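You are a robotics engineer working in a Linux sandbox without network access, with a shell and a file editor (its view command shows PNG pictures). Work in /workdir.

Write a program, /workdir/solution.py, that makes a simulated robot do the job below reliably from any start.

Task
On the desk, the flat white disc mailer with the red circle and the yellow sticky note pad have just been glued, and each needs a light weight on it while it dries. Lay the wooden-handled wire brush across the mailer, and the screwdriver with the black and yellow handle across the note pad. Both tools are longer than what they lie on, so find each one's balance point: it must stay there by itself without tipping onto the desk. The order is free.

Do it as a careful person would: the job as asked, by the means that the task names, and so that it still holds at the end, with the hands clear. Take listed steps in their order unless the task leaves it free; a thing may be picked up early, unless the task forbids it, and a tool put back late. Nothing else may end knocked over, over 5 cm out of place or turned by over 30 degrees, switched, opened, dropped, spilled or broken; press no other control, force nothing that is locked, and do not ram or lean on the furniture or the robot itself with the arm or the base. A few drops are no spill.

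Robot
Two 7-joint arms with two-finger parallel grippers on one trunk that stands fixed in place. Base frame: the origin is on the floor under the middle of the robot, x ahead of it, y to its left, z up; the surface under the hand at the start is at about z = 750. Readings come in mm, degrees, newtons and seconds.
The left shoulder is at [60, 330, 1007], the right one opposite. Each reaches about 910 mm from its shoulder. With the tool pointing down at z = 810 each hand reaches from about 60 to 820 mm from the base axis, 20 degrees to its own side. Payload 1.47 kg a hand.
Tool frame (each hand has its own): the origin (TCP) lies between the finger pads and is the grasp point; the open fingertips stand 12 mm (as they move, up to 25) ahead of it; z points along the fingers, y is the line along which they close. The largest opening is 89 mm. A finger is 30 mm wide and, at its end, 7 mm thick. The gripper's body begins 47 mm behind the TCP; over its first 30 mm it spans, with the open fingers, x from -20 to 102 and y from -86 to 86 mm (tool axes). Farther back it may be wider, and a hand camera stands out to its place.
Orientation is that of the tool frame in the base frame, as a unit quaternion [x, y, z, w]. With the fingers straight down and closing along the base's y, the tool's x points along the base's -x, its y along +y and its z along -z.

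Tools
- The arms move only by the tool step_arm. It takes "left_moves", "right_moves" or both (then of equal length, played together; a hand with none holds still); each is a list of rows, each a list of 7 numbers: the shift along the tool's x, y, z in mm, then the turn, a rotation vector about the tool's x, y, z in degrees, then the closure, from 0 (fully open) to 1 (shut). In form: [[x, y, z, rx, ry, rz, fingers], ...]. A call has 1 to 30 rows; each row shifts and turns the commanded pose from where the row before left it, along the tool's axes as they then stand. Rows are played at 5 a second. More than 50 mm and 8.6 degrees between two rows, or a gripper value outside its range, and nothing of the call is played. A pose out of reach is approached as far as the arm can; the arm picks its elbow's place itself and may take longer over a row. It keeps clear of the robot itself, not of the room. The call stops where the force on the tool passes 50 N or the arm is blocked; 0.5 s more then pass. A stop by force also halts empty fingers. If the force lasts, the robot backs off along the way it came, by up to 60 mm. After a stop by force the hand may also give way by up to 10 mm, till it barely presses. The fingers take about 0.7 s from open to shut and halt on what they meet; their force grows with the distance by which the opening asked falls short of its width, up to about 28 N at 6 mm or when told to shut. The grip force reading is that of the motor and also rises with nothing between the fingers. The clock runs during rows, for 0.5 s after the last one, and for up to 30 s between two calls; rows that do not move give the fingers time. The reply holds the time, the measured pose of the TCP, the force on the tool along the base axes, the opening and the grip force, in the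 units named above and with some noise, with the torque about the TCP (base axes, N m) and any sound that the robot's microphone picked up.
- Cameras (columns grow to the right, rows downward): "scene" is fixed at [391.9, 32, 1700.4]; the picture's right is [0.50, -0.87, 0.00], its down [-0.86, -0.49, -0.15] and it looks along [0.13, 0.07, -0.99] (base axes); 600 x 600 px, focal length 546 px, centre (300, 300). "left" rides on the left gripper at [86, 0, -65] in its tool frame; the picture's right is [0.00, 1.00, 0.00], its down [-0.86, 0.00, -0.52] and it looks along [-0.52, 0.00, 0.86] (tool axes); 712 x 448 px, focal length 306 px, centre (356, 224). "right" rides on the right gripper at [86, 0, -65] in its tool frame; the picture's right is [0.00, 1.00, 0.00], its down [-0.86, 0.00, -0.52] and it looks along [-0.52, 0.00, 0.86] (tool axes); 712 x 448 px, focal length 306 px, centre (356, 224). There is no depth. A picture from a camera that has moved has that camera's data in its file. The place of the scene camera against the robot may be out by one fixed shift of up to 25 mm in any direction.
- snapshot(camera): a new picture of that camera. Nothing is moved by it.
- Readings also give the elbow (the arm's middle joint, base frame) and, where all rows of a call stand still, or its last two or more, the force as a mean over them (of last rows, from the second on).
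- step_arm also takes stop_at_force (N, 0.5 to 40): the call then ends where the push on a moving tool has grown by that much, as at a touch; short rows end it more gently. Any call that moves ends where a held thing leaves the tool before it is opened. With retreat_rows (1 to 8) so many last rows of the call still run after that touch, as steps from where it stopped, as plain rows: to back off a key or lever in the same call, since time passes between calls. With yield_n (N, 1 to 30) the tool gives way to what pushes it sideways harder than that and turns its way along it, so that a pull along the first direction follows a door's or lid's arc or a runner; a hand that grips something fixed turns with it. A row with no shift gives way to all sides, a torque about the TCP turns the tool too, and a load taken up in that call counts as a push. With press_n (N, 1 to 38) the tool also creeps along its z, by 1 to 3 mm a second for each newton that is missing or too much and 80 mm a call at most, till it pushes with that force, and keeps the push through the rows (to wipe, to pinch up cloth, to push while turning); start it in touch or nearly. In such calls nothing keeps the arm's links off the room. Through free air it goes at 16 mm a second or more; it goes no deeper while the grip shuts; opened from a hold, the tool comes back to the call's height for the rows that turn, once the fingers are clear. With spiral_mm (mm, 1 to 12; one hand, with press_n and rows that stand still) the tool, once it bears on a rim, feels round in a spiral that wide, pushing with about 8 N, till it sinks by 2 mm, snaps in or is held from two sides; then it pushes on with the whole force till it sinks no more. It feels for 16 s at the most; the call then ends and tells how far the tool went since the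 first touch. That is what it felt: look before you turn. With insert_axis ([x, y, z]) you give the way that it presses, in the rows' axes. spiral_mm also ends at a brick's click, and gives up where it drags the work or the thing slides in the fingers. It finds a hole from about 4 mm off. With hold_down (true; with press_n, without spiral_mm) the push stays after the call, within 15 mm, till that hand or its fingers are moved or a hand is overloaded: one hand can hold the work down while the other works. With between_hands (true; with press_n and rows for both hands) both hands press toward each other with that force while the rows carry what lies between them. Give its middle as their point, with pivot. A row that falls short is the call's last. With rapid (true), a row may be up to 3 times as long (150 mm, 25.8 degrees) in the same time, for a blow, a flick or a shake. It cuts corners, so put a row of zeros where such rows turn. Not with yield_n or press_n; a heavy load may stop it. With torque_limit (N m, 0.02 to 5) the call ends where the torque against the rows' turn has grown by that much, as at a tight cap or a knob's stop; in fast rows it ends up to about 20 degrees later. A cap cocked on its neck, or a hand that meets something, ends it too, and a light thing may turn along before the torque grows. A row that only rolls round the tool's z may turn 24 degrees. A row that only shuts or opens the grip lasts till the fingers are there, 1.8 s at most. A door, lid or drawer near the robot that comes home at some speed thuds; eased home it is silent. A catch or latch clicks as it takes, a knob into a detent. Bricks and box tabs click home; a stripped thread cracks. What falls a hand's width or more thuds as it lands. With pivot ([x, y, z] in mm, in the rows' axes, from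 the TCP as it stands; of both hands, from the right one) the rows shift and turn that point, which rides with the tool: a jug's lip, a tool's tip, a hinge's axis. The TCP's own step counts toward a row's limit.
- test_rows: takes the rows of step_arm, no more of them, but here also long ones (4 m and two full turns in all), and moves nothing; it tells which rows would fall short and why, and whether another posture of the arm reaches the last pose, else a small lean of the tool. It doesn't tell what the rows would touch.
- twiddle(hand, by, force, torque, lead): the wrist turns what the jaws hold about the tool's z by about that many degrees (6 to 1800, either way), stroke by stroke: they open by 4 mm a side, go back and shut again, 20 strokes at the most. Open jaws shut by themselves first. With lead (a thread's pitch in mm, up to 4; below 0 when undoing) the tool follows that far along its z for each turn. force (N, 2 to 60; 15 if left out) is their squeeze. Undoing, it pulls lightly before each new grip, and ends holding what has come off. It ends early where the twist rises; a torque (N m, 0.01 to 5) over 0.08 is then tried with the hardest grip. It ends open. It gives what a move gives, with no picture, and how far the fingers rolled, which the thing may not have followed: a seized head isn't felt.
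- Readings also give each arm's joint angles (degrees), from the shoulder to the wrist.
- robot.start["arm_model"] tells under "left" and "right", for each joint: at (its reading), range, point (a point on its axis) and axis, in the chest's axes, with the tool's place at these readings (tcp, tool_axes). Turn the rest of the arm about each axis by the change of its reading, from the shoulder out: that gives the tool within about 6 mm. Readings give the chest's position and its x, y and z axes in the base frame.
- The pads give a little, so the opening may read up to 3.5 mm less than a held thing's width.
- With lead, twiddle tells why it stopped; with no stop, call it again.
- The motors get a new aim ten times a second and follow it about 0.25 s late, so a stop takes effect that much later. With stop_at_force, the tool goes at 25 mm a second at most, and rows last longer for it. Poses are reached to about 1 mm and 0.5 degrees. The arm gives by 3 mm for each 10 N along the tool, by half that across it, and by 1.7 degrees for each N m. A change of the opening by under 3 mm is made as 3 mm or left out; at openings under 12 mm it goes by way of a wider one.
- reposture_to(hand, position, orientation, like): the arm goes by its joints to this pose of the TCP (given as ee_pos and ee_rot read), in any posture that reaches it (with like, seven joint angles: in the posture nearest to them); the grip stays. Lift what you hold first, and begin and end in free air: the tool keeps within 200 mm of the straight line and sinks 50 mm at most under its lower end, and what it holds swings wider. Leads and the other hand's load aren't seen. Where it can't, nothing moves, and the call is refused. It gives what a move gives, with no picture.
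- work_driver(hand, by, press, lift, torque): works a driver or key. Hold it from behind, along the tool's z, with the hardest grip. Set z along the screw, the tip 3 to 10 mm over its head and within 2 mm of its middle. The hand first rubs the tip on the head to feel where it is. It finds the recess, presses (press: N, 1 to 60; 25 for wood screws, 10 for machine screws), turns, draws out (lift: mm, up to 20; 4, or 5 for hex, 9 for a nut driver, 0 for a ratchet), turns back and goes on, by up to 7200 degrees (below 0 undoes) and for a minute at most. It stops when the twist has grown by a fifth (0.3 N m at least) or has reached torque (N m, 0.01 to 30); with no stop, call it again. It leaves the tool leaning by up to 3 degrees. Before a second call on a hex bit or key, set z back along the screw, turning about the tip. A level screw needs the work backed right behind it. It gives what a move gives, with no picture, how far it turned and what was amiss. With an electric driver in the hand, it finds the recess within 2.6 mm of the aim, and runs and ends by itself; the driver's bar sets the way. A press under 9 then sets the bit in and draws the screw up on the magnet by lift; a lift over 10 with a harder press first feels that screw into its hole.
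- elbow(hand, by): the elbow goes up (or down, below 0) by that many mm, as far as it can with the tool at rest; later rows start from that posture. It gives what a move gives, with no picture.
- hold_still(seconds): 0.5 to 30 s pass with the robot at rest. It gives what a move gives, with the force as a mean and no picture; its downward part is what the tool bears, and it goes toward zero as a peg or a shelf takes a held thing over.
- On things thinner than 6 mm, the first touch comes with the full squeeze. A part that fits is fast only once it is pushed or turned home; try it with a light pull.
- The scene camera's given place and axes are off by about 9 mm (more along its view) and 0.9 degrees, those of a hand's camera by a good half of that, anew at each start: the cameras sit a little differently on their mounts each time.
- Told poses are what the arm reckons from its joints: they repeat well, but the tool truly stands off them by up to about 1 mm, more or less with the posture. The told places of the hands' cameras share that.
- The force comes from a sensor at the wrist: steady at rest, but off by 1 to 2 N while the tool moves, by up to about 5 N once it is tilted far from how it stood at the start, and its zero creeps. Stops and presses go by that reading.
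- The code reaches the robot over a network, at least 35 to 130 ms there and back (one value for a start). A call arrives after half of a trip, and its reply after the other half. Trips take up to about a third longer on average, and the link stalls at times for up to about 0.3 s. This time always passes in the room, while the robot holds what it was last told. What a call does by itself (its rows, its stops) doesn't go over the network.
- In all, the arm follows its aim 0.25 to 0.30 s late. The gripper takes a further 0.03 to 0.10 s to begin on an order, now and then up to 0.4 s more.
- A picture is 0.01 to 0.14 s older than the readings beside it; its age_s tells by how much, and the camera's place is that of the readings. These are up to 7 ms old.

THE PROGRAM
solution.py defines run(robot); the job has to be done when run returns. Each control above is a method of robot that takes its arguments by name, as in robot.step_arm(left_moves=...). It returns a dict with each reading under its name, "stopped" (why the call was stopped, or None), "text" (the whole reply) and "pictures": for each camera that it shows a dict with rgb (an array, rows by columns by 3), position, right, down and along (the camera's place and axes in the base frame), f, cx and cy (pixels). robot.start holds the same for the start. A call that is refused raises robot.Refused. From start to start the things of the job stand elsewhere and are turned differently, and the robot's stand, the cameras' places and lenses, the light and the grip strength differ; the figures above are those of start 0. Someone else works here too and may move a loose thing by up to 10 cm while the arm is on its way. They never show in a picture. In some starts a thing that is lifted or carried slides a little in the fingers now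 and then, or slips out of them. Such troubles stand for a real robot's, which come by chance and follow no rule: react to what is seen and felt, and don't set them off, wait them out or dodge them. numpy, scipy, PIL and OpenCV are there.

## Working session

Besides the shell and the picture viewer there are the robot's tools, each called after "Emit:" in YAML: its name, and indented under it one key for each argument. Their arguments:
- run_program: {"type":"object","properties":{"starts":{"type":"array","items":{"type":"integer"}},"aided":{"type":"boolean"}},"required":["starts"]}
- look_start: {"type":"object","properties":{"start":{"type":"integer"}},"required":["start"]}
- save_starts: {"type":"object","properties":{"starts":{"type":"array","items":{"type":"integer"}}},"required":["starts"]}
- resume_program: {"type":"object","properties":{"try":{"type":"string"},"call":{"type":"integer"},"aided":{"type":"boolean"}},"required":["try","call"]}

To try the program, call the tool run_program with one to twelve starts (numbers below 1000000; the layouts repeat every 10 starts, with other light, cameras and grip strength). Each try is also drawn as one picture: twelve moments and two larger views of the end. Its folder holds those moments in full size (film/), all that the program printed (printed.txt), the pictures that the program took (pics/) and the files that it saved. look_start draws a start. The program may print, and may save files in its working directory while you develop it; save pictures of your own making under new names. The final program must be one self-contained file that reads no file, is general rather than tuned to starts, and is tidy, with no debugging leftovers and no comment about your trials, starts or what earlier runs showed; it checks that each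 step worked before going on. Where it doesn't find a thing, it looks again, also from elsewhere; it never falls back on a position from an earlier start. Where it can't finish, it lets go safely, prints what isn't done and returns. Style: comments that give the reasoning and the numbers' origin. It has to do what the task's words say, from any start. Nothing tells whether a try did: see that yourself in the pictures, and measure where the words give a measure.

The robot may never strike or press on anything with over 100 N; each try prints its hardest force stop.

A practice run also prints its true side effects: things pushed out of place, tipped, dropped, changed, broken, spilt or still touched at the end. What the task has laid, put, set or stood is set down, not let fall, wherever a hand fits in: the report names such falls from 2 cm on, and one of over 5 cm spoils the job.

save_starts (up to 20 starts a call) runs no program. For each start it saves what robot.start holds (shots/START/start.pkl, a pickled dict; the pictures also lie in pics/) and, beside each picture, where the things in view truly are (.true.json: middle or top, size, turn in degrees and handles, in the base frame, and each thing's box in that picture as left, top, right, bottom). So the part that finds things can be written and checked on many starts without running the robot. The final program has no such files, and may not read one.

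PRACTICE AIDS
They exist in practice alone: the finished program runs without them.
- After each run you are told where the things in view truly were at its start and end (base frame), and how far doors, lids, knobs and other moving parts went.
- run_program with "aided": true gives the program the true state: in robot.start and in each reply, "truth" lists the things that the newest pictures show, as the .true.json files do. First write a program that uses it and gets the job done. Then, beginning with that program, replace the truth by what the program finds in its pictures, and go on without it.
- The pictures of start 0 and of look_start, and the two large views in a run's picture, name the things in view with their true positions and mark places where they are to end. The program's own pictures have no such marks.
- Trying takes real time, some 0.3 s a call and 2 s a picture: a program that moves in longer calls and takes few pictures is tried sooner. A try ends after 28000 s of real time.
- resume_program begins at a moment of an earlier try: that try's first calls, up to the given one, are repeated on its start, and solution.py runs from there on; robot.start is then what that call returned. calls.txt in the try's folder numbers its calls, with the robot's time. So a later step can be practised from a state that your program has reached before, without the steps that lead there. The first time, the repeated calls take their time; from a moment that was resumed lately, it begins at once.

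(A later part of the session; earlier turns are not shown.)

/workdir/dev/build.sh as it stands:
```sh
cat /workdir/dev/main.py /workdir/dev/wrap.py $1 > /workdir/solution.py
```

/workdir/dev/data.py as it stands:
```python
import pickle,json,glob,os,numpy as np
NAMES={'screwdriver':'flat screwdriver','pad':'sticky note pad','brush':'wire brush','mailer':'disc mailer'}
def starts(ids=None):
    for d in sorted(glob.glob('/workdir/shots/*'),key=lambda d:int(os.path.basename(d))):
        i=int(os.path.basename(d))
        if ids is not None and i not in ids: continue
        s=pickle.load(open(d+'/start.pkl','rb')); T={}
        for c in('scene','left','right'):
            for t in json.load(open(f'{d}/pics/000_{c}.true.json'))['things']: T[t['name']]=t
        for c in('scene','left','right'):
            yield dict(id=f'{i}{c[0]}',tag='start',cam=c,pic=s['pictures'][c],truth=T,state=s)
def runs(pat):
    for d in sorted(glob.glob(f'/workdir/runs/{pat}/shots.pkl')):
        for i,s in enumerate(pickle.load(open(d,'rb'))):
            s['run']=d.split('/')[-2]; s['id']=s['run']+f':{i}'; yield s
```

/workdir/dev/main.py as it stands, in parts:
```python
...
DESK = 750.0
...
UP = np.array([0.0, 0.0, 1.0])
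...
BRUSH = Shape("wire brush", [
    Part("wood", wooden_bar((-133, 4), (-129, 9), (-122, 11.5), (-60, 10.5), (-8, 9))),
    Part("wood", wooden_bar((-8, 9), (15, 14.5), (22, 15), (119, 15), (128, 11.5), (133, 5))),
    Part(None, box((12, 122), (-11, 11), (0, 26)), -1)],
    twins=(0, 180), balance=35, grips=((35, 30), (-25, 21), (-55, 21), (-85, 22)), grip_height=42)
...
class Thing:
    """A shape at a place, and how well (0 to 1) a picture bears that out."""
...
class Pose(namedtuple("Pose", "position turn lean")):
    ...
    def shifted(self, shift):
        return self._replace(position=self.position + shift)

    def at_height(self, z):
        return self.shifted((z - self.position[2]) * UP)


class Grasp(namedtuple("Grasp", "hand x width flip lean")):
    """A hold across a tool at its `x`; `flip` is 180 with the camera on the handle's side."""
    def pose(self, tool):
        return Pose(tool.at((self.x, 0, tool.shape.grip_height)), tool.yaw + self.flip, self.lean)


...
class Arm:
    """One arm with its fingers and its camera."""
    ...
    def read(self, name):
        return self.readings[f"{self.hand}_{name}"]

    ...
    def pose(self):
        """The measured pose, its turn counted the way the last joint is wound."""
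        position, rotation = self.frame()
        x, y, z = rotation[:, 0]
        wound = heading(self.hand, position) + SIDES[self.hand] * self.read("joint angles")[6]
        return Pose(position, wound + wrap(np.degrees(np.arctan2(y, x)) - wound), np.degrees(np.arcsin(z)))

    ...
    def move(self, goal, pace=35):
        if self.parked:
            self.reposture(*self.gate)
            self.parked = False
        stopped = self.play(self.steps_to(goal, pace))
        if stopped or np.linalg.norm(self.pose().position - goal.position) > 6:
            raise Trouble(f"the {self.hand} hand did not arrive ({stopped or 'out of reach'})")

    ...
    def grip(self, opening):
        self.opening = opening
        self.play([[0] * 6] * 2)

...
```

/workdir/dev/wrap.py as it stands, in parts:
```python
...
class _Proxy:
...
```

Emit:
run_program:
  starts: [2,3,4,5,6,7,8,9]
  aided: true

```text
start 2: the program ran to its end; ended at 205 s after 91 calls; force stops 0; side effects: none; picture: runs/007_start2/film.png
truly, at the start (base frame, mm): flat screwdriver middle [483.0, 131.0, 765.0], turned -173.0 degrees; sticky note pad middle [469.0, -189.0, 753.0], turned -74.0 degrees; wire brush middle [803.0, 134.0, 770.0], turned -9.0 degrees; disc mailer middle [689.0, -41.0, 756.0], turned 108.0 degrees; audio mixer mic level knob middle [583.0, -180.0, 788.0], turned to 0.0 degrees (shut 0.0, open 270.0); audio mixer guest level knob middle [583.0, -218.0, 788.0], turned to 0.0 degrees (shut 0.0, open 270.0); audio mixer mic pan knob middle [608.0, -180.0, 791.0], turned to 135.0 degrees (shut 0.0, open 270.0); audio mixer deck level knob middle [583.0, -256.0, 788.0], turned to 0.0 degrees (shut 0.0, open 270.0); audio mixer guest pan knob middle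 [608.0, -218.0, 791.0], turned to 135.0 degrees (shut 0.0, open 270.0); audio mixer mic bass knob middle [633.0, -180.0, 794.0], turned to 135.0 degrees (shut 0.0, open 270.0); audio mixer deck pan knob middle [608.0, -256.0, 791.0], turned to 135.0 degrees (shut 0.0, open 270.0); audio mixer computer level knob middle [583.0, -294.0, 788.0], turned to 135.0 degrees (shut 0.0, open 270.0); audio mixer guest bass knob middle [633.0, -218.0, 794.0], turned to 135.0 degrees (shut 0.0, open 270.0); audio mixer deck bass knob middle [633.0, -256.0, 794.0], turned to 135.0 degrees (shut 0.0, open 270.0); audio mixer mic treble knob middle [659.0, -180.0, 797.0], turned to 135.0 degrees (shut 0.0, open 270.0); audio mixer computer pan knob middle [608.0, -294.0, 791.0], turned to 135.0 degrees (shut 0.0, open 270.0)
truly, at the end (base frame, mm): flat screwdriver middle [485.0, -209.0, 771.0], turned -89.0 degrees; sticky note pad middle [469.0, -189.0, 753.0], turned -74.0 degrees; wire brush middle [657.0, -38.0, 782.0], turned 0.0 degrees; disc mailer middle [689.0, -41.0, 756.0], turned 108.0 degrees; audio mixer main fader middle [609.0, -372.0, 792.0], slid to 30.0 (shut 0.0, open 60.0); audio mixer computer level knob middle [583.0, -294.0, 788.0], turned to 135.0 degrees (shut 0.0, open 270.0)
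truly, parts that move: audio mixer mic level knob turns from 0 (shut) to 270 (open) degrees: 0 at the start, 0 to 0 on the way, 0 at the end; audio mixer guest level knob turns from 0 (shut) to 270 (open) degrees: 0 at the start, 0 to 0 on the way, 0 at the end; audio mixer mic pan knob turns from 0 (shut) to 270 (open) degrees: 135 at the start, 135 to 135 on the way, 135 at the end; audio mixer deck level knob turns from 0 (shut) to 270 (open) degrees: 0 at the start, 0 to 0 on the way, 0 at the end; audio mixer guest pan knob turns from 0 (shut) to 270 (open) degrees: 135 at the start, 135 to 135 on the way, 135 at the end; audio mixer mic bass knob turns from 0 (shut) to 270 (open) degrees: 135 at the start, 135 to 135 on the way, 135 at the end; audio mixer deck pan knob turns from 0 (shut) to 270 (open) degrees: 135 at the start, 135 to 135 on the way, 135 at the end; audio mixer computer level knob turns from 0 (shut) to 270 (open) degrees: 135 at the start, 135 to 135 on the way, 135 at the end
Looking again: the left hand did not arrive (stopped in row 7 (left hand): the held thing left the tool; the commanded pose is now the measured one).
Done: the screwdriver across the note pad.
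Done: the wire brush across the disc mailer.

start 3: the program ran to its end; ended at 152 s after 65 calls; force stops 0; side effects: none; picture: runs/007_start3/film.png
truly, at the start (base frame, mm): flat screwdriver middle [387.0, 106.0, 765.0], turned 91.0 degrees; sticky note pad middle [351.0, -159.0, 753.0], turned -34.0 degrees; wire brush middle [629.0, 202.0, 770.0], turned 11.0 degrees; disc mailer middle [521.0, 54.0, 756.0], turned -174.0 degrees; remote control power key middle [614.0, 423.0, 976.0], slid to -0.0 (shut 0.0, open 3.0); remote control input key middle [651.0, 416.0, 976.0], slid to -0.0 (shut 0.0, open 3.0); remote control middle [685.0, 410.0, 963.0], turned 80.0 degrees; remote control louder key middle [685.0, 410.0, 976.0], slid to -0.0 (shut 0.0, open 3.0); audio mixer mic level knob middle [483.0, -130.0, 788.0], turned to 0.0 degrees (shut 0.0, open 270.0); audio mixer mic pan knob middle [508.0, -130.0, 791.0], turned to 135.0 degrees (shut 0.0, open 270.0); audio mixer guest level knob middle [483.0, -168.0, 788.0], turned to 0.0 degrees (shut 0.0, open 270.0); audio mixer guest pan knob middle [508.0, -168.0, 791.0], turned to 135.0 degrees (shut 0.0, open 270.0); audio mixer mic bass knob middle [533.0, -130.0, 794.0], turned to 135.0 degrees (shut 0.0, open 270.0); audio mixer guest bass knob middle [533.0, -168.0, 794.0], turned to 135.0 degrees (shut 0.0, open 270.0); audio mixer deck level knob middle [483.0, -206.0, 788.0], turned to 0.0 degrees (shut 0.0, open 270.0); audio mixer mic treble knob middle [559.0, -130.0, 797.0], turned to 135.0 degrees (shut 0.0, open 270.0)
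truly, at the end (base frame, mm): flat screwdriver middle [342.0, -137.0, 771.0], turned 150.0 degrees; sticky note pad middle [351.0, -159.0, 753.0], turned -34.0 degrees; wire brush middle [488.0, 46.0, 782.0], turned 10.0 degrees; disc mailer middle [521.0, 54.0, 756.0], turned -174.0 degrees; remote control power key middle [614.0, 423.0, 976.0], slid to -0.0 (shut 0.0, open 3.0); remote control input key middle [651.0, 416.0, 976.0], slid to -0.0 (shut 0.0, open 3.0); audio mixer main fader middle [509.0, -322.0, 792.0], slid to 30.0 (shut 0.0, open 60.0); audio mixer computer level knob middle [483.0, -244.0, 788.0], turned to 135.0 degrees (shut 0.0, open 270.0); remote control louder key middle [685.0, 410.0, 976.0], slid to -0.0 (shut 0.0, open 3.0); audio mixer computer pan knob middle [508.0, -244.0, 791.0], turned to 135.0 degrees (shut 0.0, open 270.0); remote control middle [685.0, 410.0, 963.0], turned 80.0 degrees; audio mixer phones knob middle [579.0, -322.0, 799.0], turned to 0.0 degrees (shut 0.0, open 270.0); audio mixer deck level knob middle [483.0, -206.0, 788.0], turned to 0.0 degrees (shut 0.0, open 270.0); audio mixer computer bass knob middle [533.0, -244.0, 794.0], turned to 135.0 degrees (shut 0.0, open 270.0); audio mixer deck pan knob middle [508.0, -206.0, 791.0], turned to 135.0 degrees (shut 0.0, open 270.0); audio mixer phantom key middle [582.0, -287.0, 796.0], slid to -0.0 (shut 0.0, open 3.0)
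truly, parts that move: remote control power key slides from 0 (shut) to 3 (open) mm: -0 at the start, -0 to -0 on the way, -0 at the end; remote control input key slides from 0 (shut) to 3 (open) mm: -0 at the start, -0 to -0 on the way, -0 at the end; remote control louder key slides from 0 (shut) to 3 (open) mm: -0 at the start, -0 to -0 on the way, -0 at the end; audio mixer mic level knob turns from 0 (shut) to 270 (open) degrees: 0 at the start, 0 to 0 on the way, 0 at the end; audio mixer mic pan knob turns from 0 (shut) to 270 (open) degrees: 135 at the start, 135 to 135 on the way, 135 at the end; audio mixer guest level knob turns from 0 (shut) to 270 (open) degrees: 0 at the start, 0 to 0 on the way, 0 at the end; audio mixer guest pan knob turns from 0 (shut) to 270 (open) degrees: 135 at the start, 135 to 135 on the way, 135 at the end; audio mixer mic bass knob turns from 0 (shut) to 270 (open) degrees: 135 at the start, 135 to 135 on the way, 135 at the end
Done: the screwdriver across the note pad.
Done: the wire brush across the disc mailer.

start 4: the program ran to its end; ended at 284 s after 123 calls; force stops 0; side effects: none; picture: runs/007_start4/film.png
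truly, at the start (base frame, mm): flat screwdriver middle [442.0, 39.0, 765.0], turned -110.0 degrees; sticky note pad middle [488.0, -270.0, 753.0], turned 95.0 degrees; wire brush middle [775.0, 186.0, 770.0], turned 7.0 degrees; disc mailer middle [586.0, 41.0, 756.0], turned 177.0 degrees; audio mixer computer level knob middle [583.0, -244.0, 788.0], turned to 135.0 degrees (shut 0.0, open 270.0); audio mixer deck level knob middle [583.0, -206.0, 788.0], turned to 0.0 degrees (shut 0.0, open 270.0); audio mixer computer pan knob middle [608.0, -244.0, 791.0], turned to 135.0 degrees (shut 0.0, open 270.0); audio mixer guest level knob middle [583.0, -168.0, 788.0], turned to 0.0 degrees (shut 0.0, open 270.0); audio mixer deck pan knob middle [608.0, -206.0, 791.0], turned to 135.0 degrees (shut 0.0, open 270.0); audio mixer guest pan knob middle [608.0, -168.0, 791.0], turned to 135.0 degrees (shut 0.0, open 270.0); audio mixer computer bass knob middle [633.0, -244.0, 794.0], turned to 135.0 degrees (shut 0.0, open 270.0); audio mixer main fader middle [609.0, -322.0, 792.0], slid to 30.0 (shut 0.0, open 60.0); audio mixer deck bass knob middle [633.0, -206.0, 794.0], turned to 135.0 degrees (shut 0.0, open 270.0); audio mixer mic level knob middle [583.0, -130.0, 788.0], turned to 0.0 degrees (shut 0.0, open 270.0); audio mixer guest bass knob middle [633.0, -168.0, 794.0], turned to 135.0 degrees (shut 0.0, open 270.0); audio mixer mic pan knob middle [608.0, -130.0, 791.0], turned to 135.0 degrees (shut 0.0, open 270.0)
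truly, at the end (base frame, mm): flat screwdriver middle [481.0, -287.0, 771.0], turned -79.0 degrees; sticky note pad middle [488.0, -270.0, 753.0], turned 95.0 degrees; wire brush middle [554.0, 41.0, 782.0], turned 0.0 degrees; disc mailer middle [586.0, 41.0, 756.0], turned 177.0 degrees
truly, parts that move: audio mixer computer level knob turns from 0 (shut) to 270 (open) degrees: 135 at the start, 135 to 135 on the way, 135 at the end; audio mixer deck level knob turns from 0 (shut) to 270 (open) degrees: 0 at the start, 0 to 0 on the way, 0 at the end; audio mixer computer pan knob turns from 0 (shut) to 270 (open) degrees: 135 at the start, 135 to 135 on the way, 135 at the end; audio mixer guest level knob turns from 0 (shut) to 270 (open) degrees: 0 at the start, 0 to 0 on the way, 0 at the end; audio mixer deck pan knob turns from 0 (shut) to 270 (open) degrees: 135 at the start, 135 to 135 on the way, 135 at the end; audio mixer guest pan knob turns from 0 (shut) to 270 (open) degrees: 135 at the start, 135 to 135 on the way, 135 at the end; audio mixer computer bass knob turns from 0 (shut) to 270 (open) degrees: 135 at the start, 135 to 135 on the way, 135 at the end; audio mixer main fader slides from 0 (shut) to 60 (open) mm: 30 at the start, 30 to 30 on the way, 30 at the end
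Looking again: the left hand did not arrive (stopped in row 5 (left hand): the held thing left the tool; the commanded pose is now the measured one).
Looking again: the left hand did not arrive (stopped in row 6 (left hand): the held thing left the tool; the commanded pose is now the measured one).
Looking again: the left hand did not arrive (stopped in row 5 (left hand): the held thing left the tool; the commanded pose is now the measured one).
Looking again: the left hand did not arrive (stopped in row 6 (left hand): the held thing left the tool; the commanded pose is now the measured one).
Done: the screwdriver across the note pad.
Done: the wire brush across the disc mailer.

start 5: the program ran to its end; ended at 141 s after 61 calls; force stops 0; side effects: none; picture: runs/007_start5/film.png
truly, at the start (base frame, mm): flat screwdriver middle [339.0, 66.0, 765.0], turned -70.0 degrees; sticky note pad middle [428.0, -96.0, 753.0], turned 98.0 degrees; wire brush middle [624.0, 147.0, 770.0], turned -6.0 degrees; disc mailer middle [597.0, -41.0, 756.0], turned 97.0 degrees; audio mixer mic level knob middle [483.0, -180.0, 788.0], turned to 0.0 degrees (shut 0.0, open 270.0); audio mixer mic pan knob middle [508.0, -180.0, 791.0], turned to 135.0 degrees (shut 0.0, open 270.0); audio mixer mic bass knob middle [533.0, -180.0, 794.0], turned to 135.0 degrees (shut 0.0, open 270.0); audio mixer guest level knob middle [483.0, -218.0, 788.0], turned to 0.0 degrees (shut 0.0, open 270.0); audio mixer guest pan knob middle [508.0, -218.0, 791.0], turned to 135.0 degrees (shut 0.0, open 270.0); audio mixer mic treble knob middle [559.0, -180.0, 797.0], turned to 135.0 degrees (shut 0.0, open 270.0); audio mixer guest bass knob middle [533.0, -218.0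, 794.0], turned to 135.0 degrees (shut 0.0, open 270.0); audio mixer mic gain knob middle [584.0, -180.0, 800.0], turned to 0.0 degrees (shut 0.0, open 270.0); audio mixer guest treble knob middle [559.0, -218.0, 797.0], turned to 135.0 degrees (shut 0.0, open 270.0); audio mixer deck level knob middle [483.0, -256.0, 788.0], turned to 0.0 degrees (shut 0.0, open 270.0); audio mixer deck pan knob middle [508.0, -256.0, 791.0], turned to 135.0 degrees (shut 0.0, open 270.0); mixer mic plug middle [634.0, -180.0, 832.0], turned -90.0 degrees
truly, at the end (base frame, mm): flat screwdriver middle [416.0, -121.0, 771.0], turned -87.0 degrees; sticky note pad middle [428.0, -96.0, 753.0], turned 98.0 degrees; wire brush middle [566.0, -30.0, 782.0], turned -20.0 degrees; disc mailer middle [597.0, -41.0, 756.0], turned 97.0 degrees; audio mixer main fader middle [509.0, -372.0, 792.0], slid to 30.0 (shut 0.0, open 60.0); audio mixer computer level knob middle [483.0, -294.0, 788.0], turned to 135.0 degrees (shut 0.0, open 270.0); audio mixer computer pan knob middle [508.0, -294.0, 791.0], turned to 135.0 degrees (shut 0.0, open 270.0); audio mixer deck level knob middle [483.0, -256.0, 788.0], turned to 0.0 degrees (shut 0.0, open 270.0); audio mixer computer bass knob middle [533.0, -294.0, 794.0], turned to 135.0 degrees (shut 0.0, open 270.0); audio mixer deck pan knob middle [508.0, -256.0, 791.0], turned to 135.0 degrees (shut 0.0, open 270.0); audio mixer phones knob middle [579.0, -372.0, 799.0], turned to 0.0 degrees (shut 0.0, open 270.0); audio mixer guest level knob middle [483.0, -218.0, 788.0], turned to 0.0 degrees (shut 0.0, open 270.0); audio mixer computer treble knob middle [559.0, -294.0, 797.0], turned to 135.0 degrees (shut 0.0, open 270.0); audio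 mixer deck bass knob middle [533.0, -256.0, 794.0], turned to 135.0 degrees (shut 0.0, open 270.0); audio mixer phantom key middle [582.0, -337.0, 796.0], slid to -0.0 (shut 0.0, open 3.0); audio mixer guest pan knob middle [508.0, -218.0, 791.0], turned to 135.0 degrees (shut 0.0, open 270.0)
truly, parts that move: audio mixer mic level knob turns from 0 (shut) to 270 (open) degrees: 0 at the start, 0 to 0 on the way, 0 at the end; audio mixer mic pan knob turns from 0 (shut) to 270 (open) degrees: 135 at the start, 135 to 135 on the way, 135 at the end; audio mixer mic bass knob turns from 0 (shut) to 270 (open) degrees: 135 at the start, 135 to 135 on the way, 135 at the end; audio mixer guest level knob turns from 0 (shut) to 270 (open) degrees: 0 at the start, 0 to 0 on the way, 0 at the end; audio mixer guest pan knob turns from 0 (shut) to 270 (open) degrees: 135 at the start, 135 to 135 on the way, 135 at the end; audio mixer mic treble knob turns from 0 (shut) to 270 (open) degrees: 135 at the start, 135 to 135 on the way, 135 at the end; audio mixer guest bass knob turns from 0 (shut) to 270 (open) degrees: 135 at the start, 135 to 135 on the way, 135 at the end; audio mixer mic gain knob turns from 0 (shut) to 270 (open) degrees: 0 at the start, 0 to 0 on the way, 0 at the end
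Done: the screwdriver across the note pad.
Done: the wire brush across the disc mailer.

start 6: the program ran to its end; ended at 173 s after 70 calls; force stops 0; side effects: none; picture: runs/007_start6/film.png
truly, at the start (base frame, mm): flat screwdriver middle [396.0, -21.0, 765.0], turned 79.0 degrees; sticky note pad middle [446.0, -320.0, 753.0], turned -62.0 degrees; wire brush middle [719.0, 117.0, 770.0], turned -179.0 degrees; disc mailer middle [599.0, -67.0, 756.0], turned 36.0 degrees; audio mixer computer level knob middle [533.0, -344.0, 788.0], turned to 135.0 degrees (shut 0.0, open 270.0); audio mixer deck level knob middle [533.0, -306.0, 788.0], turned to 0.0 degrees (shut 0.0, open 270.0); audio mixer computer pan knob middle [558.0, -344.0, 791.0], turned to 135.0 degrees (shut 0.0, open 270.0); audio mixer deck pan knob middle [558.0, -306.0, 791.0], turned to 135.0 degrees (shut 0.0, open 270.0); audio mixer guest level knob middle [533.0, -268.0, 788.0], turned to 0.0 degrees (shut 0.0, open 270.0); audio mixer guest pan knob middle [558.0, -268.0, 791.0], turned to 135.0 degrees (shut 0.0, open 270.0); audio mixer computer bass knob middle [583.0, -344.0, 794.0], turned to 135.0 degrees (shut 0.0, open 270.0); audio mixer deck bass knob middle [583.0, -306.0, 794.0], turned to 135.0 degrees (shut 0.0, open 270.0); audio mixer mic level knob middle [533.0, -230.0, 788.0], turned to 0.0 degrees (shut 0.0, open 270.0); audio mixer main fader middle [559.0, -422.0, 792.0], slid to 30.0 (shut 0.0, open 60.0); audio mixer guest bass knob middle [583.0, -268.0, 794.0], turned to 135.0 degrees (shut 0.0, open 270.0); audio mixer mic pan knob middle [558.0, -230.0, 791.0], turned to 135.0 degrees (shut 0.0, open 270.0)
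truly, at the end (base frame, mm): flat screwdriver middle [464.0, -338.0, 771.0], turned -78.0 degrees; sticky note pad middle [446.0, -320.0, 753.0], turned -62.0 degrees; wire brush middle [624.0, -66.0, 782.0], turned -180.0 degrees; disc mailer middle [599.0, -67.0, 756.0], turned 36.0 degrees; audio mixer computer level knob middle [533.0, -344.0, 788.0], turned to 135.0 degrees (shut 0.0, open 270.0); audio mixer main fader middle [559.0, -422.0, 792.0], slid to 30.0 (shut 0.0, open 60.0); audio mixer deck level knob middle [533.0, -306.0, 788.0], turned to 0.0 degrees (shut 0.0, open 270.0); audio mixer computer pan knob middle [558.0, -344.0, 791.0], turned to 135.0 degrees (shut 0.0, open 270.0); audio mixer deck pan knob middle [558.0, -306.0, 791.0], turned to 135.0 degrees (shut 0.0, open 270.0); audio mixer guest level knob middle [533.0, -268.0, 788.0], turned to 0.0 degrees (shut 0.0, open 270.0); audio mixer computer bass knob middle [583.0, -344.0, 794.0], turned to 135.0 degrees (shut 0.0, open 270.0); audio mixer guest pan knob middle [558.0, -268.0, 791.0], turned to 135.0 degrees (shut 0.0, open 270.0); audio mixer deck bass knob middle [583.0, -306.0, 794.0], turned to 135.0 degrees (shut 0.0, open 270.0); audio mixer mic level knob middle [533.0, -230.0, 788.0], turned to 0.0 degrees (shut 0.0, open 270.0); audio mixer computer treble knob middle [609.0, -344.0, 797.0], turned to 135.0 degrees (shut 0.0, open 270.0); audio mixer phones knob middle [629.0, -422.0, 799.0], turned to 0.0 degrees (shut 0.0, open 270.0)
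truly, parts that move: audio mixer computer level knob turns from 0 (shut) to 270 (open) degrees: 135 at the start, 135 to 135 on the way, 135 at the end; audio mixer deck level knob turns from 0 (shut) to 270 (open) degrees: 0 at the start, 0 to 0 on the way, 0 at the end; audio mixer computer pan knob turns from 0 (shut) to 270 (open) degrees: 135 at the start, 135 to 135 on the way, 135 at the end; audio mixer deck pan knob turns from 0 (shut) to 270 (open) degrees: 135 at the start, 135 to 135 on the way, 135 at the end; audio mixer guest level knob turns from 0 (shut) to 270 (open) degrees: 0 at the start, 0 to 0 on the way, 0 at the end; audio mixer guest pan knob turns from 0 (shut) to 270 (open) degrees: 135 at the start, 135 to 135 on the way, 135 at the end; audio mixer computer bass knob turns from 0 (shut) to 270 (open) degrees: 135 at the start, 135 to 135 on the way, 135 at the end; audio mixer deck bass knob turns from 0 (shut) to 270 (open) degrees: 135 at the start, 135 to 135 on the way, 135 at the end
Looking again: the screwdriver does not lie well yet.
Done: the screwdriver across the note pad.
Done: the wire brush across the disc mailer.

start 7: the program ran to its end; ended at 136 s after 59 calls; force stops 0; side effects: none; picture: runs/007_start7/film.png
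truly, at the start (base frame, mm): flat screwdriver middle [470.0, 30.0, 765.0], turned 90.0 degrees; sticky note pad middle [461.0, -188.0, 753.0], turned 143.0 degrees; wire brush middle [706.0, 94.0, 770.0], turned -9.0 degrees; disc mailer middle [622.0, -32.0, 756.0], turned 180.0 degrees; audio mixer guest level knob middle [583.0, -218.0, 788.0], turned to 0.0 degrees (shut 0.0, open 270.0); audio mixer deck level knob middle [583.0, -256.0, 788.0], turned to 0.0 degrees (shut 0.0, open 270.0); audio mixer mic level knob middle [583.0, -180.0, 788.0], turned to 0.0 degrees (shut 0.0, open 270.0); audio mixer computer level knob middle [583.0, -294.0, 788.0], turned to 135.0 degrees (shut 0.0, open 270.0); audio mixer guest pan knob middle [608.0, -218.0, 791.0], turned to 135.0 degrees (shut 0.0, open 270.0); audio mixer deck pan knob middle [608.0, -256.0, 791.0], turned to 135.0 degrees (shut 0.0, open 270.0); audio mixer mic pan knob middle [608.0, -180.0, 791.0], turned to 135.0 degrees (shut 0.0, open 270.0); audio mixer computer pan knob middle [608.0, -294.0, 791.0], turned to 135.0 degrees (shut 0.0, open 270.0); audio mixer guest bass knob middle [633.0, -218.0, 794.0], turned to 135.0 degrees (shut 0.0, open 270.0); audio mixer deck bass knob middle [633.0, -256.0, 794.0], turned to 135.0 degrees (shut 0.0, open 270.0); audio mixer mic bass knob middle [633.0, -180.0, 794.0], turned to 135.0 degrees (shut 0.0, open 270.0); audio mixer computer bass knob middle [633.0, -294.0, 794.0], turned to 135.0 degrees (shut 0.0, open 270.0)
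truly, at the end (base frame, mm): flat screwdriver middle [440.0, -183.0, 771.0], turned 127.0 degrees; sticky note pad middle [461.0, -188.0, 753.0], turned 143.0 degrees; wire brush middle [590.0, -23.0, 782.0], turned -10.0 degrees; disc mailer middle [622.0, -32.0, 756.0], turned 180.0 degrees; audio mixer computer level knob middle [583.0, -294.0, 788.0], turned to 135.0 degrees (shut 0.0, open 270.0)
truly, parts that move: audio mixer guest level knob turns from 0 (shut) to 270 (open) degrees: 0 at the start, 0 to 0 on the way, 0 at the end; audio mixer deck level knob turns from 0 (shut) to 270 (open) degrees: 0 at the start, 0 to 0 on the way, 0 at the end; audio mixer mic level knob turns from 0 (shut) to 270 (open) degrees: 0 at the start, 0 to 0 on the way, 0 at the end; audio mixer computer level knob turns from 0 (shut) to 270 (open) degrees: 135 at the start, 135 to 135 on the way, 135 at the end; audio mixer guest pan knob turns from 0 (shut) to 270 (open) degrees: 135 at the start, 135 to 135 on the way, 135 at the end; audio mixer deck pan knob turns from 0 (shut) to 270 (open) degrees: 135 at the start, 135 to 135 on the way, 135 at the end; audio mixer mic pan knob turns from 0 (shut) to 270 (open) degrees: 135 at the start, 135 to 135 on the way, 135 at the end; audio mixer computer pan knob turns from 0 (shut) to 270 (open) degrees: 135 at the start, 135 to 135 on the way, 135 at the end
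Done: the screwdriver across the note pad.
Done: the wire brush across the disc mailer.

start 8: the program ran to its end; ended at 131 s after 55 calls; force stops 0; side effects: none; picture: runs/007_start8/film.png
truly, at the start (base frame, mm): flat screwdriver middle [405.0, -58.0, 765.0], turned -82.0 degrees; sticky note pad middle [387.0, -350.0, 753.0], turned 23.0 degrees; wire brush middle [616.0, 156.0, 770.0], turned 0.0 degrees; disc mailer middle [588.0, -15.0, 756.0], turned -158.0 degrees; audio mixer deck level knob middle [533.0, -256.0, 788.0], turned to 0.0 degrees (shut 0.0, open 270.0); audio mixer guest level knob middle [533.0, -218.0, 788.0], turned to 0.0 degrees (shut 0.0, open 270.0); audio mixer computer level knob middle [533.0, -294.0, 788.0], turned to 135.0 degrees (shut 0.0, open 270.0); audio mixer mic level knob middle [533.0, -180.0, 788.0], turned to 0.0 degrees (shut 0.0, open 270.0); audio mixer deck pan knob middle [558.0, -256.0, 791.0], turned to 135.0 degrees (shut 0.0, open 270.0); audio mixer guest pan knob middle [558.0, -218.0, 791.0], turned to 135.0 degrees (shut 0.0, open 270.0); audio mixer computer pan knob middle [558.0, -294.0, 791.0], turned to 135.0 degrees (shut 0.0, open 270.0); remote control power key middle [664.0, 373.0, 976.0], slid to -0.0 (shut 0.0, open 3.0); audio mixer mic pan knob middle [558.0, -180.0, 791.0], turned to 135.0 degrees (shut 0.0, open 270.0); audio mixer deck bass knob middle [583.0, -256.0, 794.0], turned to 135.0 degrees (shut 0.0, open 270.0); audio mixer guest bass knob middle [583.0, -218.0, 794.0], turned to 135.0 degrees (shut 0.0, open 270.0); audio mixer computer bass knob middle [583.0, -294.0, 794.0], turned to 135.0 degrees (shut 0.0, open 270.0)
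truly, at the end (base frame, mm): flat screwdriver middle [364.0, -349.0, 771.0], turned -143.0 degrees; sticky note pad middle [387.0, -350.0, 753.0], turned 23.0 degrees; wire brush middle [554.0, -16.0, 782.0], turned 0.0 degrees; disc mailer middle [588.0, -15.0, 756.0], turned -158.0 degrees; audio mixer main fader middle [559.0, -372.0, 792.0], slid to 30.0 (shut 0.0, open 60.0); audio mixer computer level knob middle [533.0, -294.0, 788.0], turned to 135.0 degrees (shut 0.0, open 270.0); audio mixer computer pan knob middle [558.0, -294.0, 791.0], turned to 135.0 degrees (shut 0.0, open 270.0); audio mixer deck level knob middle [533.0, -256.0, 788.0], turned to 0.0 degrees (shut 0.0, open 270.0); audio mixer computer bass knob middle [583.0, -294.0, 794.0], turned to 135.0 degrees (shut 0.0, open 270.0); audio mixer deck pan knob middle [558.0, -256.0, 791.0], turned to 135.0 degrees (shut 0.0, open 270.0)
truly, parts that move: audio mixer deck level knob turns from 0 (shut) to 270 (open) degrees: 0 at the start, 0 to 0 on the way, 0 at the end; audio mixer guest level knob turns from 0 (shut) to 270 (open) degrees: 0 at the start, 0 to 0 on the way, 0 at the end; audio mixer computer level knob turns from 0 (shut) to 270 (open) degrees: 135 at the start, 135 to 135 on the way, 135 at the end; audio mixer mic level knob turns from 0 (shut) to 270 (open) degrees: 0 at the start, 0 to 0 on the way, 0 at the end; audio mixer deck pan knob turns from 0 (shut) to 270 (open) degrees: 135 at the start, 135 to 135 on the way, 135 at the end; audio mixer guest pan knob turns from 0 (shut) to 270 (open) degrees: 135 at the start, 135 to 135 on the way, 135 at the end; audio mixer computer pan knob turns from 0 (shut) to 270 (open) degrees: 135 at the start, 135 to 135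 on the way, 135 at the end; remote control power key slides from 0 (shut) to 3 (open) mm: -0 at the start, -0 to -0 on the way, -0 at the end
Done: the screwdriver across the note pad.
Done: the wire brush across the disc mailer.

start 9: the program ran to its end; ended at 138 s after 56 calls; force stops 0; side effects: none; picture: runs/007_start9/film.png
truly, at the start (base frame, mm): flat screwdriver middle [420.0, 30.0, 765.0], turned 90.0 degrees; sticky note pad middle [437.0, -184.0, 753.0], turned -26.0 degrees; wire brush middle [729.0, 125.0, 770.0], turned -179.0 degrees; disc mailer middle [643.0, -13.0, 756.0], turned 149.0 degrees; audio mixer guest level knob middle [533.0, -218.0, 788.0], turned to 0.0 degrees (shut 0.0, open 270.0); audio mixer mic level knob middle [533.0, -180.0, 788.0], turned to 0.0 degrees (shut 0.0, open 270.0); audio mixer deck level knob middle [533.0, -256.0, 788.0], turned to 0.0 degrees (shut 0.0, open 270.0); audio mixer guest pan knob middle [558.0, -218.0, 791.0], turned to 135.0 degrees (shut 0.0, open 270.0); audio mixer computer level knob middle [533.0, -294.0, 788.0], turned to 135.0 degrees (shut 0.0, open 270.0); audio mixer mic pan knob middle [558.0, -180.0, 791.0], turned to 135.0 degrees (shut 0.0, open 270.0); audio mixer deck pan knob middle [558.0, -256.0, 791.0], turned to 135.0 degrees (shut 0.0, open 270.0); audio mixer computer pan knob middle [558.0, -294.0, 791.0], turned to 135.0 degrees (shut 0.0, open 270.0); audio mixer guest bass knob middle [583.0, -218.0, 794.0], turned to 135.0 degrees (shut 0.0, open 270.0); remote control power key middle [664.0, 373.0, 976.0], slid to -0.0 (shut 0.0, open 3.0); audio mixer mic bass knob middle [583.0, -180.0, 794.0], turned to 135.0 degrees (shut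 0.0, open 270.0); audio mixer deck bass knob middle [583.0, -256.0, 794.0], turned to 135.0 degrees (shut 0.0, open 270.0)
truly, at the end (base frame, mm): flat screwdriver middle [456.0, -190.0, 771.0], turned -69.0 degrees; sticky note pad middle [437.0, -184.0, 753.0], turned -26.0 degrees; wire brush middle [667.0, -13.0, 782.0], turned 180.0 degrees; disc mailer middle [643.0, -13.0, 756.0], turned 149.0 degrees; audio mixer main fader middle [559.0, -372.0, 792.0], slid to 30.0 (shut 0.0, open 60.0); audio mixer computer level knob middle [533.0, -294.0, 788.0], turned to 135.0 degrees (shut 0.0, open 270.0); audio mixer computer pan knob middle [558.0, -294.0, 791.0], turned to 135.0 degrees (shut 0.0, open 270.0); audio mixer deck level knob middle [533.0, -256.0, 788.0], turned to 0.0 degrees (shut 0.0, open 270.0); audio mixer computer bass knob middle [583.0, -294.0, 794.0], turned to 135.0 degrees (shut 0.0, open 270.0); audio mixer deck pan knob middle [558.0, -256.0, 791.0], turned to 135.0 degrees (shut 0.0, open 270.0)
truly, parts that move: audio mixer guest level knob turns from 0 (shut) to 270 (open) degrees: 0 at the start, 0 to 0 on the way, 0 at the end; audio mixer mic level knob turns from 0 (shut) to 270 (open) degrees: 0 at the start, 0 to 0 on the way, 0 at the end; audio mixer deck level knob turns from 0 (shut) to 270 (open) degrees: 0 at the start, 0 to 0 on the way, 0 at the end; audio mixer guest pan knob turns from 0 (shut) to 270 (open) degrees: 135 at the start, 135 to 135 on the way, 135 at the end; audio mixer computer level knob turns from 0 (shut) to 270 (open) degrees: 135 at the start, 135 to 135 on the way, 135 at the end; audio mixer mic pan knob turns from 0 (shut) to 270 (open) degrees: 135 at the start, 135 to 135 on the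 way, 135 at the end; audio mixer deck pan knob turns from 0 (shut) to 270 (open) degrees: 135 at the start, 135 to 135 on the way, 135 at the end; audio mixer computer pan knob turns from 0 (shut) to 270 (open) degrees: 135 at the start, 135 to 135 on the way, 135 at the end
Done: the screwdriver across the note pad.
Done: the wire brush across the disc mailer.
```

```bash
cd /workdir; grep -E 'TRUTH|choose|left the tool|pick_up/grip' runs/007_start4/log.txt | cut -c1-170; echo; grep -E 'TRUTH|left the tool|pick_up/grip' runs/007_start2/log.txt | cut -c1-170
```

```text
# choose ('right', -42, 33, 180, 0) -> [ 486. -278.  756.] -80 h=781 cost=18 slant 5 (0.2s)
# choose ('right', -42, 33, 180, 0) -> [ 476. -289.  756.] -79 h=781 cost=18 slant 5 (0.2s)
# TRUTH flat screwdriver [442.0, 39.0, 765.0] -110.0 -> [442.0, 39.0, 765.0] -110.0 tilt 2  inhand [-42.   -0.5  13.6]
    42.8 r pick_up/grip [456.9, 78.3, 778.6] F [-0.2, 0.2, 0.4] w 33.2 [42, 33, 4, 104, -4, 43, -21] 
# choose ('right', -42, 33, 180, 0) -> [ 476. -289.  756.] -79 h=781 cost=18 slant 5 (0.2s)
# TRUTH flat screwdriver [442.0, 39.0, 765.0] -110.0 -> [442.0, 39.0, 797.0] -110.0 tilt 1  inhand [-42.2  -0.2  13.1]
# TRUTH flat screwdriver [442.0, 39.0, 797.0] -110.0 -> [474.0, -289.0, 797.0] -80.0 tilt 11  inhand [-41.3  -0.2  14.4]
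# TRUTH flat screwdriver [474.0, -289.0, 797.0] -80.0 -> [478.0, -288.0, 789.0] -80.0 tilt 11  inhand [-41.7  -0.4  13.9]
# TRUTH flat screwdriver [478.0, -288.0, 789.0] -80.0 -> [478.0, -288.0, 771.0] -79.0 tilt 11  inhand [-41.8  -0.9  14.6]
# TRUTH flat screwdriver [478.0, -288.0, 771.0] -79.0 -> [481.0, -287.0, 771.0] -79.0 tilt 0 
# choose ('left', -25, 21, 0, 8) -> [561.  52. 762.] 10 h=775 cost=13 (0.2s)
# choose ('left', 35, 30, 0, 16) -> [551.  34. 762.] 10 h=775 cost=13 (0.2s)
    101.1 l pick_up/grip [807.1, 187.9, 792.4] F [0.5, -0.2, 1.0] w 30.0 [17, 62, -9, 56, 4, 47, 18] 
# choose ('left', 35, 30, 0, 16) -> [551.  34. 762.] 10 h=775 cost=13 (0.2s)
# TRUTH wire brush [775.0, 184.0, 770.0] 7.0 -> [775.0, 184.0, 794.0] 7.0 tilt 0  inhand [-37.   -1.   12.8]
# TRUTH wire brush [775.0, 184.0, 794.0] 7.0 -> [760.0, 161.0, 770.0] 8.0 tilt 0  inhand [  0.1 -10.3  49.5]
    104.6 l bring/carry/move [747.6, 148.9, 817.5] F [0.5, 0.0, 1.1] w 0.0 [24, 47, -11, 78, 2, 40, 24] stopped in row 5 (left hand): the held thing left the tool; the co
# choose ('left', 35, 30, 0, 16) -> [561.  52. 762.] 10 h=775 cost=13 (0.2s)
# choose ('left', 35, 30, 0, 16) -> [551.  33. 762.] 10 h=775 cost=13 (0.2s)
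# TRUTH wire brush [760.0, 161.0, 770.0] 8.0 -> [761.0, 158.0, 770.0] 8.0 tilt 0  inhand [-36.2   0.3  13.5]
    140.8 l pick_up/grip [791.8, 162.9, 792.8] F [0.0, -0.2, 1.0] w 30.0 [19, 59, -8, 60, 1, 46, 24] 
# choose ('left', 35, 30, 0, 16) -> [551.  33. 762.] 10 h=775 cost=13 (0.1s)
# TRUTH wire brush [761.0, 158.0, 770.0] 8.0 -> [764.0, 156.0, 770.0] 0.0 tilt 0  inhand [-39.7   3.   37.9]
    142.6 l bring/carry/move [791.1, 163.2, 817.2] F [0.2, -0.3, 0.8] w 10.5 [19, 57, -8, 61, 1, 48, 23] stopped in row 6 (left hand): the held thing left the tool; the c
# TRUTH wire brush [765.0, 155.0, 770.0] 0.0 -> [766.0, 151.0, 770.0] 0.0 tilt 0  inhand [-37.7   8.2  34.4]
# choose ('left', 35, 30, 0, 16) -> [560.  58. 762.] 0 h=775 cost=13 (0.1s)
# choose ('left', 35, 30, 0, 16) -> [550.  40. 762.] 0 h=775 cost=13 (0.1s)
    181.1 l pick_up/grip [797.6, 149.7, 792.5] F [0.6, -0.3, 1.4] w 30.0 [19, 61, -8, 57, 3, 47, 15] 
# choose ('left', 35, 30, 0, 16) -> [550.  40. 762.] 0 h=775 cost=13 (0.2s)
# TRUTH wire brush [766.0, 150.0, 770.0] 1.0 -> [765.0, 149.0, 794.0] 0.0 tilt 0  inhand [-36.8  -0.8  13.1]
# TRUTH wire brush [765.0, 149.0, 794.0] 0.0 -> [752.0, 128.0, 770.0] 7.0 tilt 0  inhand [-1.1 -8.1 48.3]
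    184.6 l bring/carry/move [739.8, 119.8, 816.7] F [0.2, -0.6, 0.9] w 0.0 [25, 47, -9, 79, 1, 40, 19] stopped in row 5 (left hand): the held thing left the tool; the co
# choose ('left', 35, 30, 0, 16) -> [561.  52. 762.] 10 h=775 cost=13 (0.2s)
# choose ('left', 35, 30, 0, 16) -> [551.  34. 762.] 10 h=775 cost=13 (0.1s)
    219.5 l pick_up/grip [783.4, 129.3, 791.7] F [0.2, -0.7, 0.9] w 30.0 [22, 59, -9, 61, 1, 46, 25] 
# choose ('left', 35, 30, 0, 16) -> [551.  34. 762.] 10 h=775 cost=13 (0.2s)
# TRUTH wire brush [752.0, 126.0, 770.0] 7.0 -> [759.0, 134.0, 770.0] -2.0 tilt 0  inhand [-35.2  -6.3  38.3]
    221.5 l bring/carry/move [782.9, 130.5, 816.5] F [0.2, -0.2, 0.9] w 0.0 [22, 57, -9, 60, 1, 48, 25] stopped in row 6 (left hand): the held thing left the tool; the co
# choose ('left', 35, 30, 0, 16) -> [560.  58. 762.] 0 h=775 cost=13 (0.1s)
# choose ('left', 35, 30, 0, 16) -> [550.  40. 762.] 0 h=775 cost=13 (0.1s)
    256.5 l pick_up/grip [789.8, 131.6, 792.2] F [0.4, -1.1, 1.7] w 30.0 [20, 60, -7, 60, 2, 45, 14] 
# choose ('left', 35, 30, 0, 16) -> [550.  40. 762.] 0 h=775 cost=13 (0.1s)
# TRUTH wire brush [759.0, 133.0, 770.0] -2.0 -> [760.0, 133.0, 794.0] -2.0 tilt 0  inhand [-36.   -0.5  13.1]
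# TRUTH wire brush [760.0, 133.0, 794.0] -2.0 -> [553.0, 40.0, 794.0] -1.0 tilt 0  inhand [-36.6  -0.4  13. ]
# TRUTH wire brush [553.0, 41.0, 794.0] 0.0 -> [554.0, 41.0, 782.0] 0.0 tilt 0  inhand [-36.5  -0.4  12.7]

# TRUTH flat screwdriver [483.0, 131.0, 765.0] -173.0 -> [483.0, 131.0, 765.0] -174.0 tilt 1  inhand [-48.3   0.3  13.5]
    78.1 r pick_up/grip [531.0, 136.5, 778.5] F [-0.1, -0.3, -0.2] w 33.1 [40, 51, 7, 74, -6, 56, 41] 
# TRUTH flat screwdriver [483.0, 131.0, 765.0] -174.0 -> [483.0, 130.0, 797.0] -173.0 tilt 1  inhand [-48.7   0.4  13.4]
# TRUTH flat screwdriver [483.0, 130.0, 797.0] -173.0 -> [484.0, -210.0, 797.0] -89.0 tilt 2  inhand [-48.8   0.8  13. ]
# TRUTH flat screwdriver [484.0, -210.0, 797.0] -89.0 -> [484.0, -210.0, 790.0] -89.0 tilt 2  inhand [-48.7   0.5  13.4]
# TRUTH flat screwdriver [484.0, -210.0, 790.0] -89.0 -> [484.0, -210.0, 771.0] -89.0 tilt 1  inhand [-48.8   0.4  13. ]
# TRUTH flat screwdriver [484.0, -210.0, 771.0] -89.0 -> [485.0, -209.0, 771.0] -89.0 tilt 0 
    136.2 l pick_up/grip [774.7, 138.8, 792.2] F [0.2, 0.2, 0.1] w 22.1 [18, 55, -4, 68, 2, 41, 7] 
# TRUTH wire brush [803.0, 135.0, 770.0] -9.0 -> [802.0, 135.0, 794.0] -9.0 tilt 0  inhand [21.8 -0.4 29.6]
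# TRUTH wire brush [802.0, 135.0, 794.0] -9.0 -> [762.0, 92.0, 770.0] -1.0 tilt 0  inhand [ 31.7 -35.4  58.1]
    139.8 l bring/carry/move [710.3, 64.5, 817.0] F [-0.3, -0.7, 0.1] w 0.0 [27, 45, -5, 83, -1, 37, 15] stopped in row 7 (left hand): the held thing left the tool; the c
    177.0 l pick_up/grip [734.5, 93.4, 792.6] F [0.3, 0.0, 0.1] w 21.2 [23, 55, -5, 65, 2, 52, 18] 
# TRUTH wire brush [762.0, 93.0, 770.0] -2.0 -> [762.0, 93.0, 794.0] -2.0 tilt 0  inhand [24.3 -0.8 26.7]
# TRUTH wire brush [762.0, 93.0, 794.0] -2.0 -> [656.0, -40.0, 794.0] -1.0 tilt 0  inhand [25.  -0.9 25.8]
# TRUTH wire brush [657.0, -39.0, 794.0] -1.0 -> [657.0, -38.0, 782.0] 0.0 tilt 0  inhand [24.7 -0.8 26.4]
```

```bash
cd /workdir && ls runs/007_start4 runs/007_start4/film | head -40; sed -n 36,52p runs/007_start4/calls.txt | cut -c1-220; python3 - <<'E'
import sys; sys.path.insert(0,'dev')
from data import *
for s in runs('00[67]*'):
    if 'sight' in s['tag']:
        h=s['cam']; print(s['id'],s['state'][h+'_grip_width'],s['state'][h+'_grip_force'],end=' | ')
E
for i in 3 5 6 7 8 9; do echo; echo $i; grep -E 'TRUTH' runs/007_start$i/log.txt | sed 's/.*->//' | tr '\n' ';' | sed 's/\.0//g; s/  */ /g'; done
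```

```text
runs/007_start4:
calls.txt
film
film.png
log.txt
pics
printed.txt
shots.pkl
solution.py

runs/007_start4/film:
00_0s.png
01_19s.png
02_50s.png
03_72s.png
04_91s.png
05_112s.png
06_143s.png
07_164s.png
08_195s.png
09_218s.png
10_262s.png
11_284s.png
36 86.4 s step_arm
37 86.5 s snapshot
38 91.1 s step_arm
39 91.2 s snapshot
40 94.9 s step_arm
41 94.9 s snapshot
42 99.7 s step_arm
43 101.1 s step_arm
44 103.1 s step_arm
45 104.6 s step_arm
46 106.0 s step_arm
47 107.6 s step_arm
48 109.6 s step_arm
49 112.5 s step_arm
50 115.0 s reposture_to
51 115.1 s snapshot
52 124.7 s reposture_to
006_start0:9 33.1 27.8 | 006_start0:10 33.1 28.1 | 006_start0:11 33.1 27.8 | 006_start0:12 33.1 28.0 | 006_start0:13 33.1 28.3 | 006_start0:19 29.9 27.2 | 006_start1:8 33.2 27.4 | 006_start1:14 29.4 27.7 | 007_start2:14 33.1 28.2 | 007_start2:24 21.2 28.1 | 007_start3:9 33.2 28.1 | 007_start3:15 29.9 28.2 | 007_start3:17 29.9 27.2 | 007_start4:8 31.5 27.4 | 007_start4:30 30.0 28.7 | 007_start5:9 33.1 28.4 | 007_start5:15 30.0 27.7 | 007_start6:8 33.1 28.2 | 007_start6:14 29.5 28.1 | 007_start7:8 33.2 28.0 | 007_start7:14 30.0 27.6 | 007_start8:8 33.2 27.7 | 007_start8:14 29.7 27.3 | 007_start9:8 33.5 28.0 | 007_start9:14 30.0 28.0 | 
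3
 [387, 106, 794] 90 tilt 1 inhand [-43.5 -1.4 15.6]; [342, -138, 794] 149 tilt 0 inhand [-41.7 -1.6 15.2]; [342, -137, 788] 150 tilt 0 inhand [-42.2 -1.5 15.2]; [342, -137, 771] 150 tilt 1 inhand [-42.3 -1.2 15.1]; [342, -137, 771] 150 tilt 0 ; [628, 202, 793] 11 tilt 0 inhand [-32.3 -0.4 23.4]; [488, 46, 794] 10 tilt 0 inhand [-31.8 -0.5 23.2]; [629, 202, 793] 11 tilt 0 inhand [-32.6 -0.6 23.5]; [490, 41, 794] 10 tilt 0 inhand [-32.3 -0.6 23.3]; [488, 46, 794] 10 tilt 0 inhand [-31.5 -0.5 23.3]; [488, 46, 782] 10 tilt 0 inhand [-31.6 -0. 23.4];
5
 [339, 66, 765] -71 tilt 2 inhand [47.5 -0.3 13.6]; [340, 65, 797] -71 tilt 2 inhand [47.9 -0.1 13.8]; [416, -122, 796] -87 tilt 1 inhand [47.4 -0.9 13.3]; [415, -121, 789] -86 tilt 1 inhand [47.8 -0.3 13.7]; [416, -121, 772] -87 tilt 2 inhand [47.9 -0.7 12.9]; [416, -121, 771] -87 tilt 0 ; [624, 147, 796] -6 tilt 1 inhand [-32.9 -0.6 21.5]; [566, -29, 796] -20 tilt 0 inhand [-32.4 0.1 21.9]; [566, -30, 782] -20 tilt 0 inhand [-32.8 -0.9 21.8];
6
 [396, -21, 765] 78 tilt 2 inhand [46.5 0.6 13.6]; [396, -21, 834] 78 tilt 1 inhand [47. 0.4 14. ]; [469, -305, 832] -59 tilt 2 inhand [46.8 0.9 13.5]; [463, -336, 832] -78 tilt 2 inhand [46.7 0.6 13.6]; [464, -338, 788] -78 tilt 2 inhand [46.8 0. 14.3]; [464, -338, 772] -78 tilt 1 inhand [47.1 0.2 12.4]; [464, -338, 771] -78 tilt 0 ; [719, 118, 794] -179 tilt 0 inhand [27.1 0.1 22.9]; [627, -65, 793] -180 tilt 0 inhand [27. 0.2 22.9]; [624, -66, 793] 180 tilt 0 inhand [26.9 -0.4 22.6]; [624, -66, 782] -180 tilt 1 inhand [26.6 -0. 23. ]; [624, -66, 782] -180 tilt 0 ;
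7
 [470, 30, 765] 90 tilt 1 inhand [-42.5 -0.5 15. ]; [469, 30, 795] 90 tilt 1 inhand [-42.7 -0.9 14.6]; [440, -183, 795] 127 tilt 1 inhand [-42.3 0.3 14.4]; [441, -182, 789] 127 tilt 2 inhand [-42.4 -0.7 14.1]; [441, -183, 772] 127 tilt 2 inhand [-41.7 0.2 13.5]; [440, -183, 771] 127 tilt 0 ; [707, 95, 794] -9 tilt 0 inhand [-33.1 0.3 18.3]; [590, -26, 794] -10 tilt 0 inhand [-32.6 0.4 18. ]; [590, -23, 793] -10 tilt 1 inhand [-33. -0.1 18.5]; [590, -23, 782] -10 tilt 0 inhand [-32.9 -0.3 18.4];
8
 [405, -58, 765] -84 tilt 1 inhand [-43.1 -1.6 14.1]; [406, -58, 797] -83 tilt 1 inhand [-43.1 -0.8 13.5]; [363, -348, 794] -143 tilt 1 inhand [-43.6 -0.7 13.8]; [363, -349, 790] -143 tilt 1 inhand [-44.1 -1. 13.9]; [364, -349, 771] -143 tilt 1 inhand [-43.8 -0.7 13.8]; [364, -349, 771] -143 tilt 0 ; [615, 154, 796] 0 tilt 1 inhand [-33.6 0.1 20.8]; [553, -14, 796] 0 tilt 0 inhand [-32.9 -0.2 21.9]; [554, -16, 782] 0 tilt 0 inhand [-33.6 -0.1 21.2];
9
 [420, 29, 834] 90 tilt 1 inhand [46.7 0. 13.3]; [466, -162, 832] -47 tilt 0 inhand [47.1 -0.7 14. ]; [452, -190, 832] -69 tilt 1 inhand [47.1 -0. 14. ]; [454, -191, 789] -69 tilt 0 inhand [46.9 -0.9 14.6]; [456, -190, 771] -69 tilt 0 inhand [46.8 -0.2 14.4]; [729, 127, 795] -179 tilt 0 inhand [25.9 0.3 21.8]; [671, -12, 794] 180 tilt 0 inhand [26.6 0.2 22.5]; [667, -13, 794] 180 tilt 0 inhand [26.6 0.8 21.9]; [667, -13, 782] 180 tilt 0 inhand [26. 0.8 22.4];
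```

```bash
cd /workdir && cat > dev/x_slip.py <<'E'

def run(robot):
    P=_Proxy(robot); arm=Arm(P,'left'); P.snapshot(camera='left')
    def truth():
        u=_T['wire brush']; return Thing(BRUSH,np.array([*u['centre'][:2],DESK]),u['yaw'])
    def rel():
        u=_T['wire brush']; return (np.array(u['centre'])-arm.pose().position).round().tolist(),u['tilt']
    for k in range(10):
        dz=(-11,0)[k%2]; t=truth()
        if _T['wire brush']['tilt']>30: print('fell over'); break
        g=Grasp('left',35,30,0,16); p=g.pose(t).shifted(dz*UP)
        arm.grip(55); arm.move(p.shifted(35*UP),15); arm.move(p,6); arm.grip(0); out=[dz,rel()]
        try:
            for off in ((0,0,25),(-30,10,25),(-60,20,25),(-30,10,25),(0,0,25),(0,0,1)):
                arm.move(p.shifted(np.array(off)),7); out.append((rel()[0][2],rel()[1]))
        except Trouble as e: out.append(('OUT',arm.readings['t'],arm.read('grip_width'),arm.read('grip_force')))
        print(out)
        arm.grip(55); arm.move(arm.pose().at_height(830),10)
E
sh dev/build.sh dev/x_slip.py
```

```text
(no output)
```

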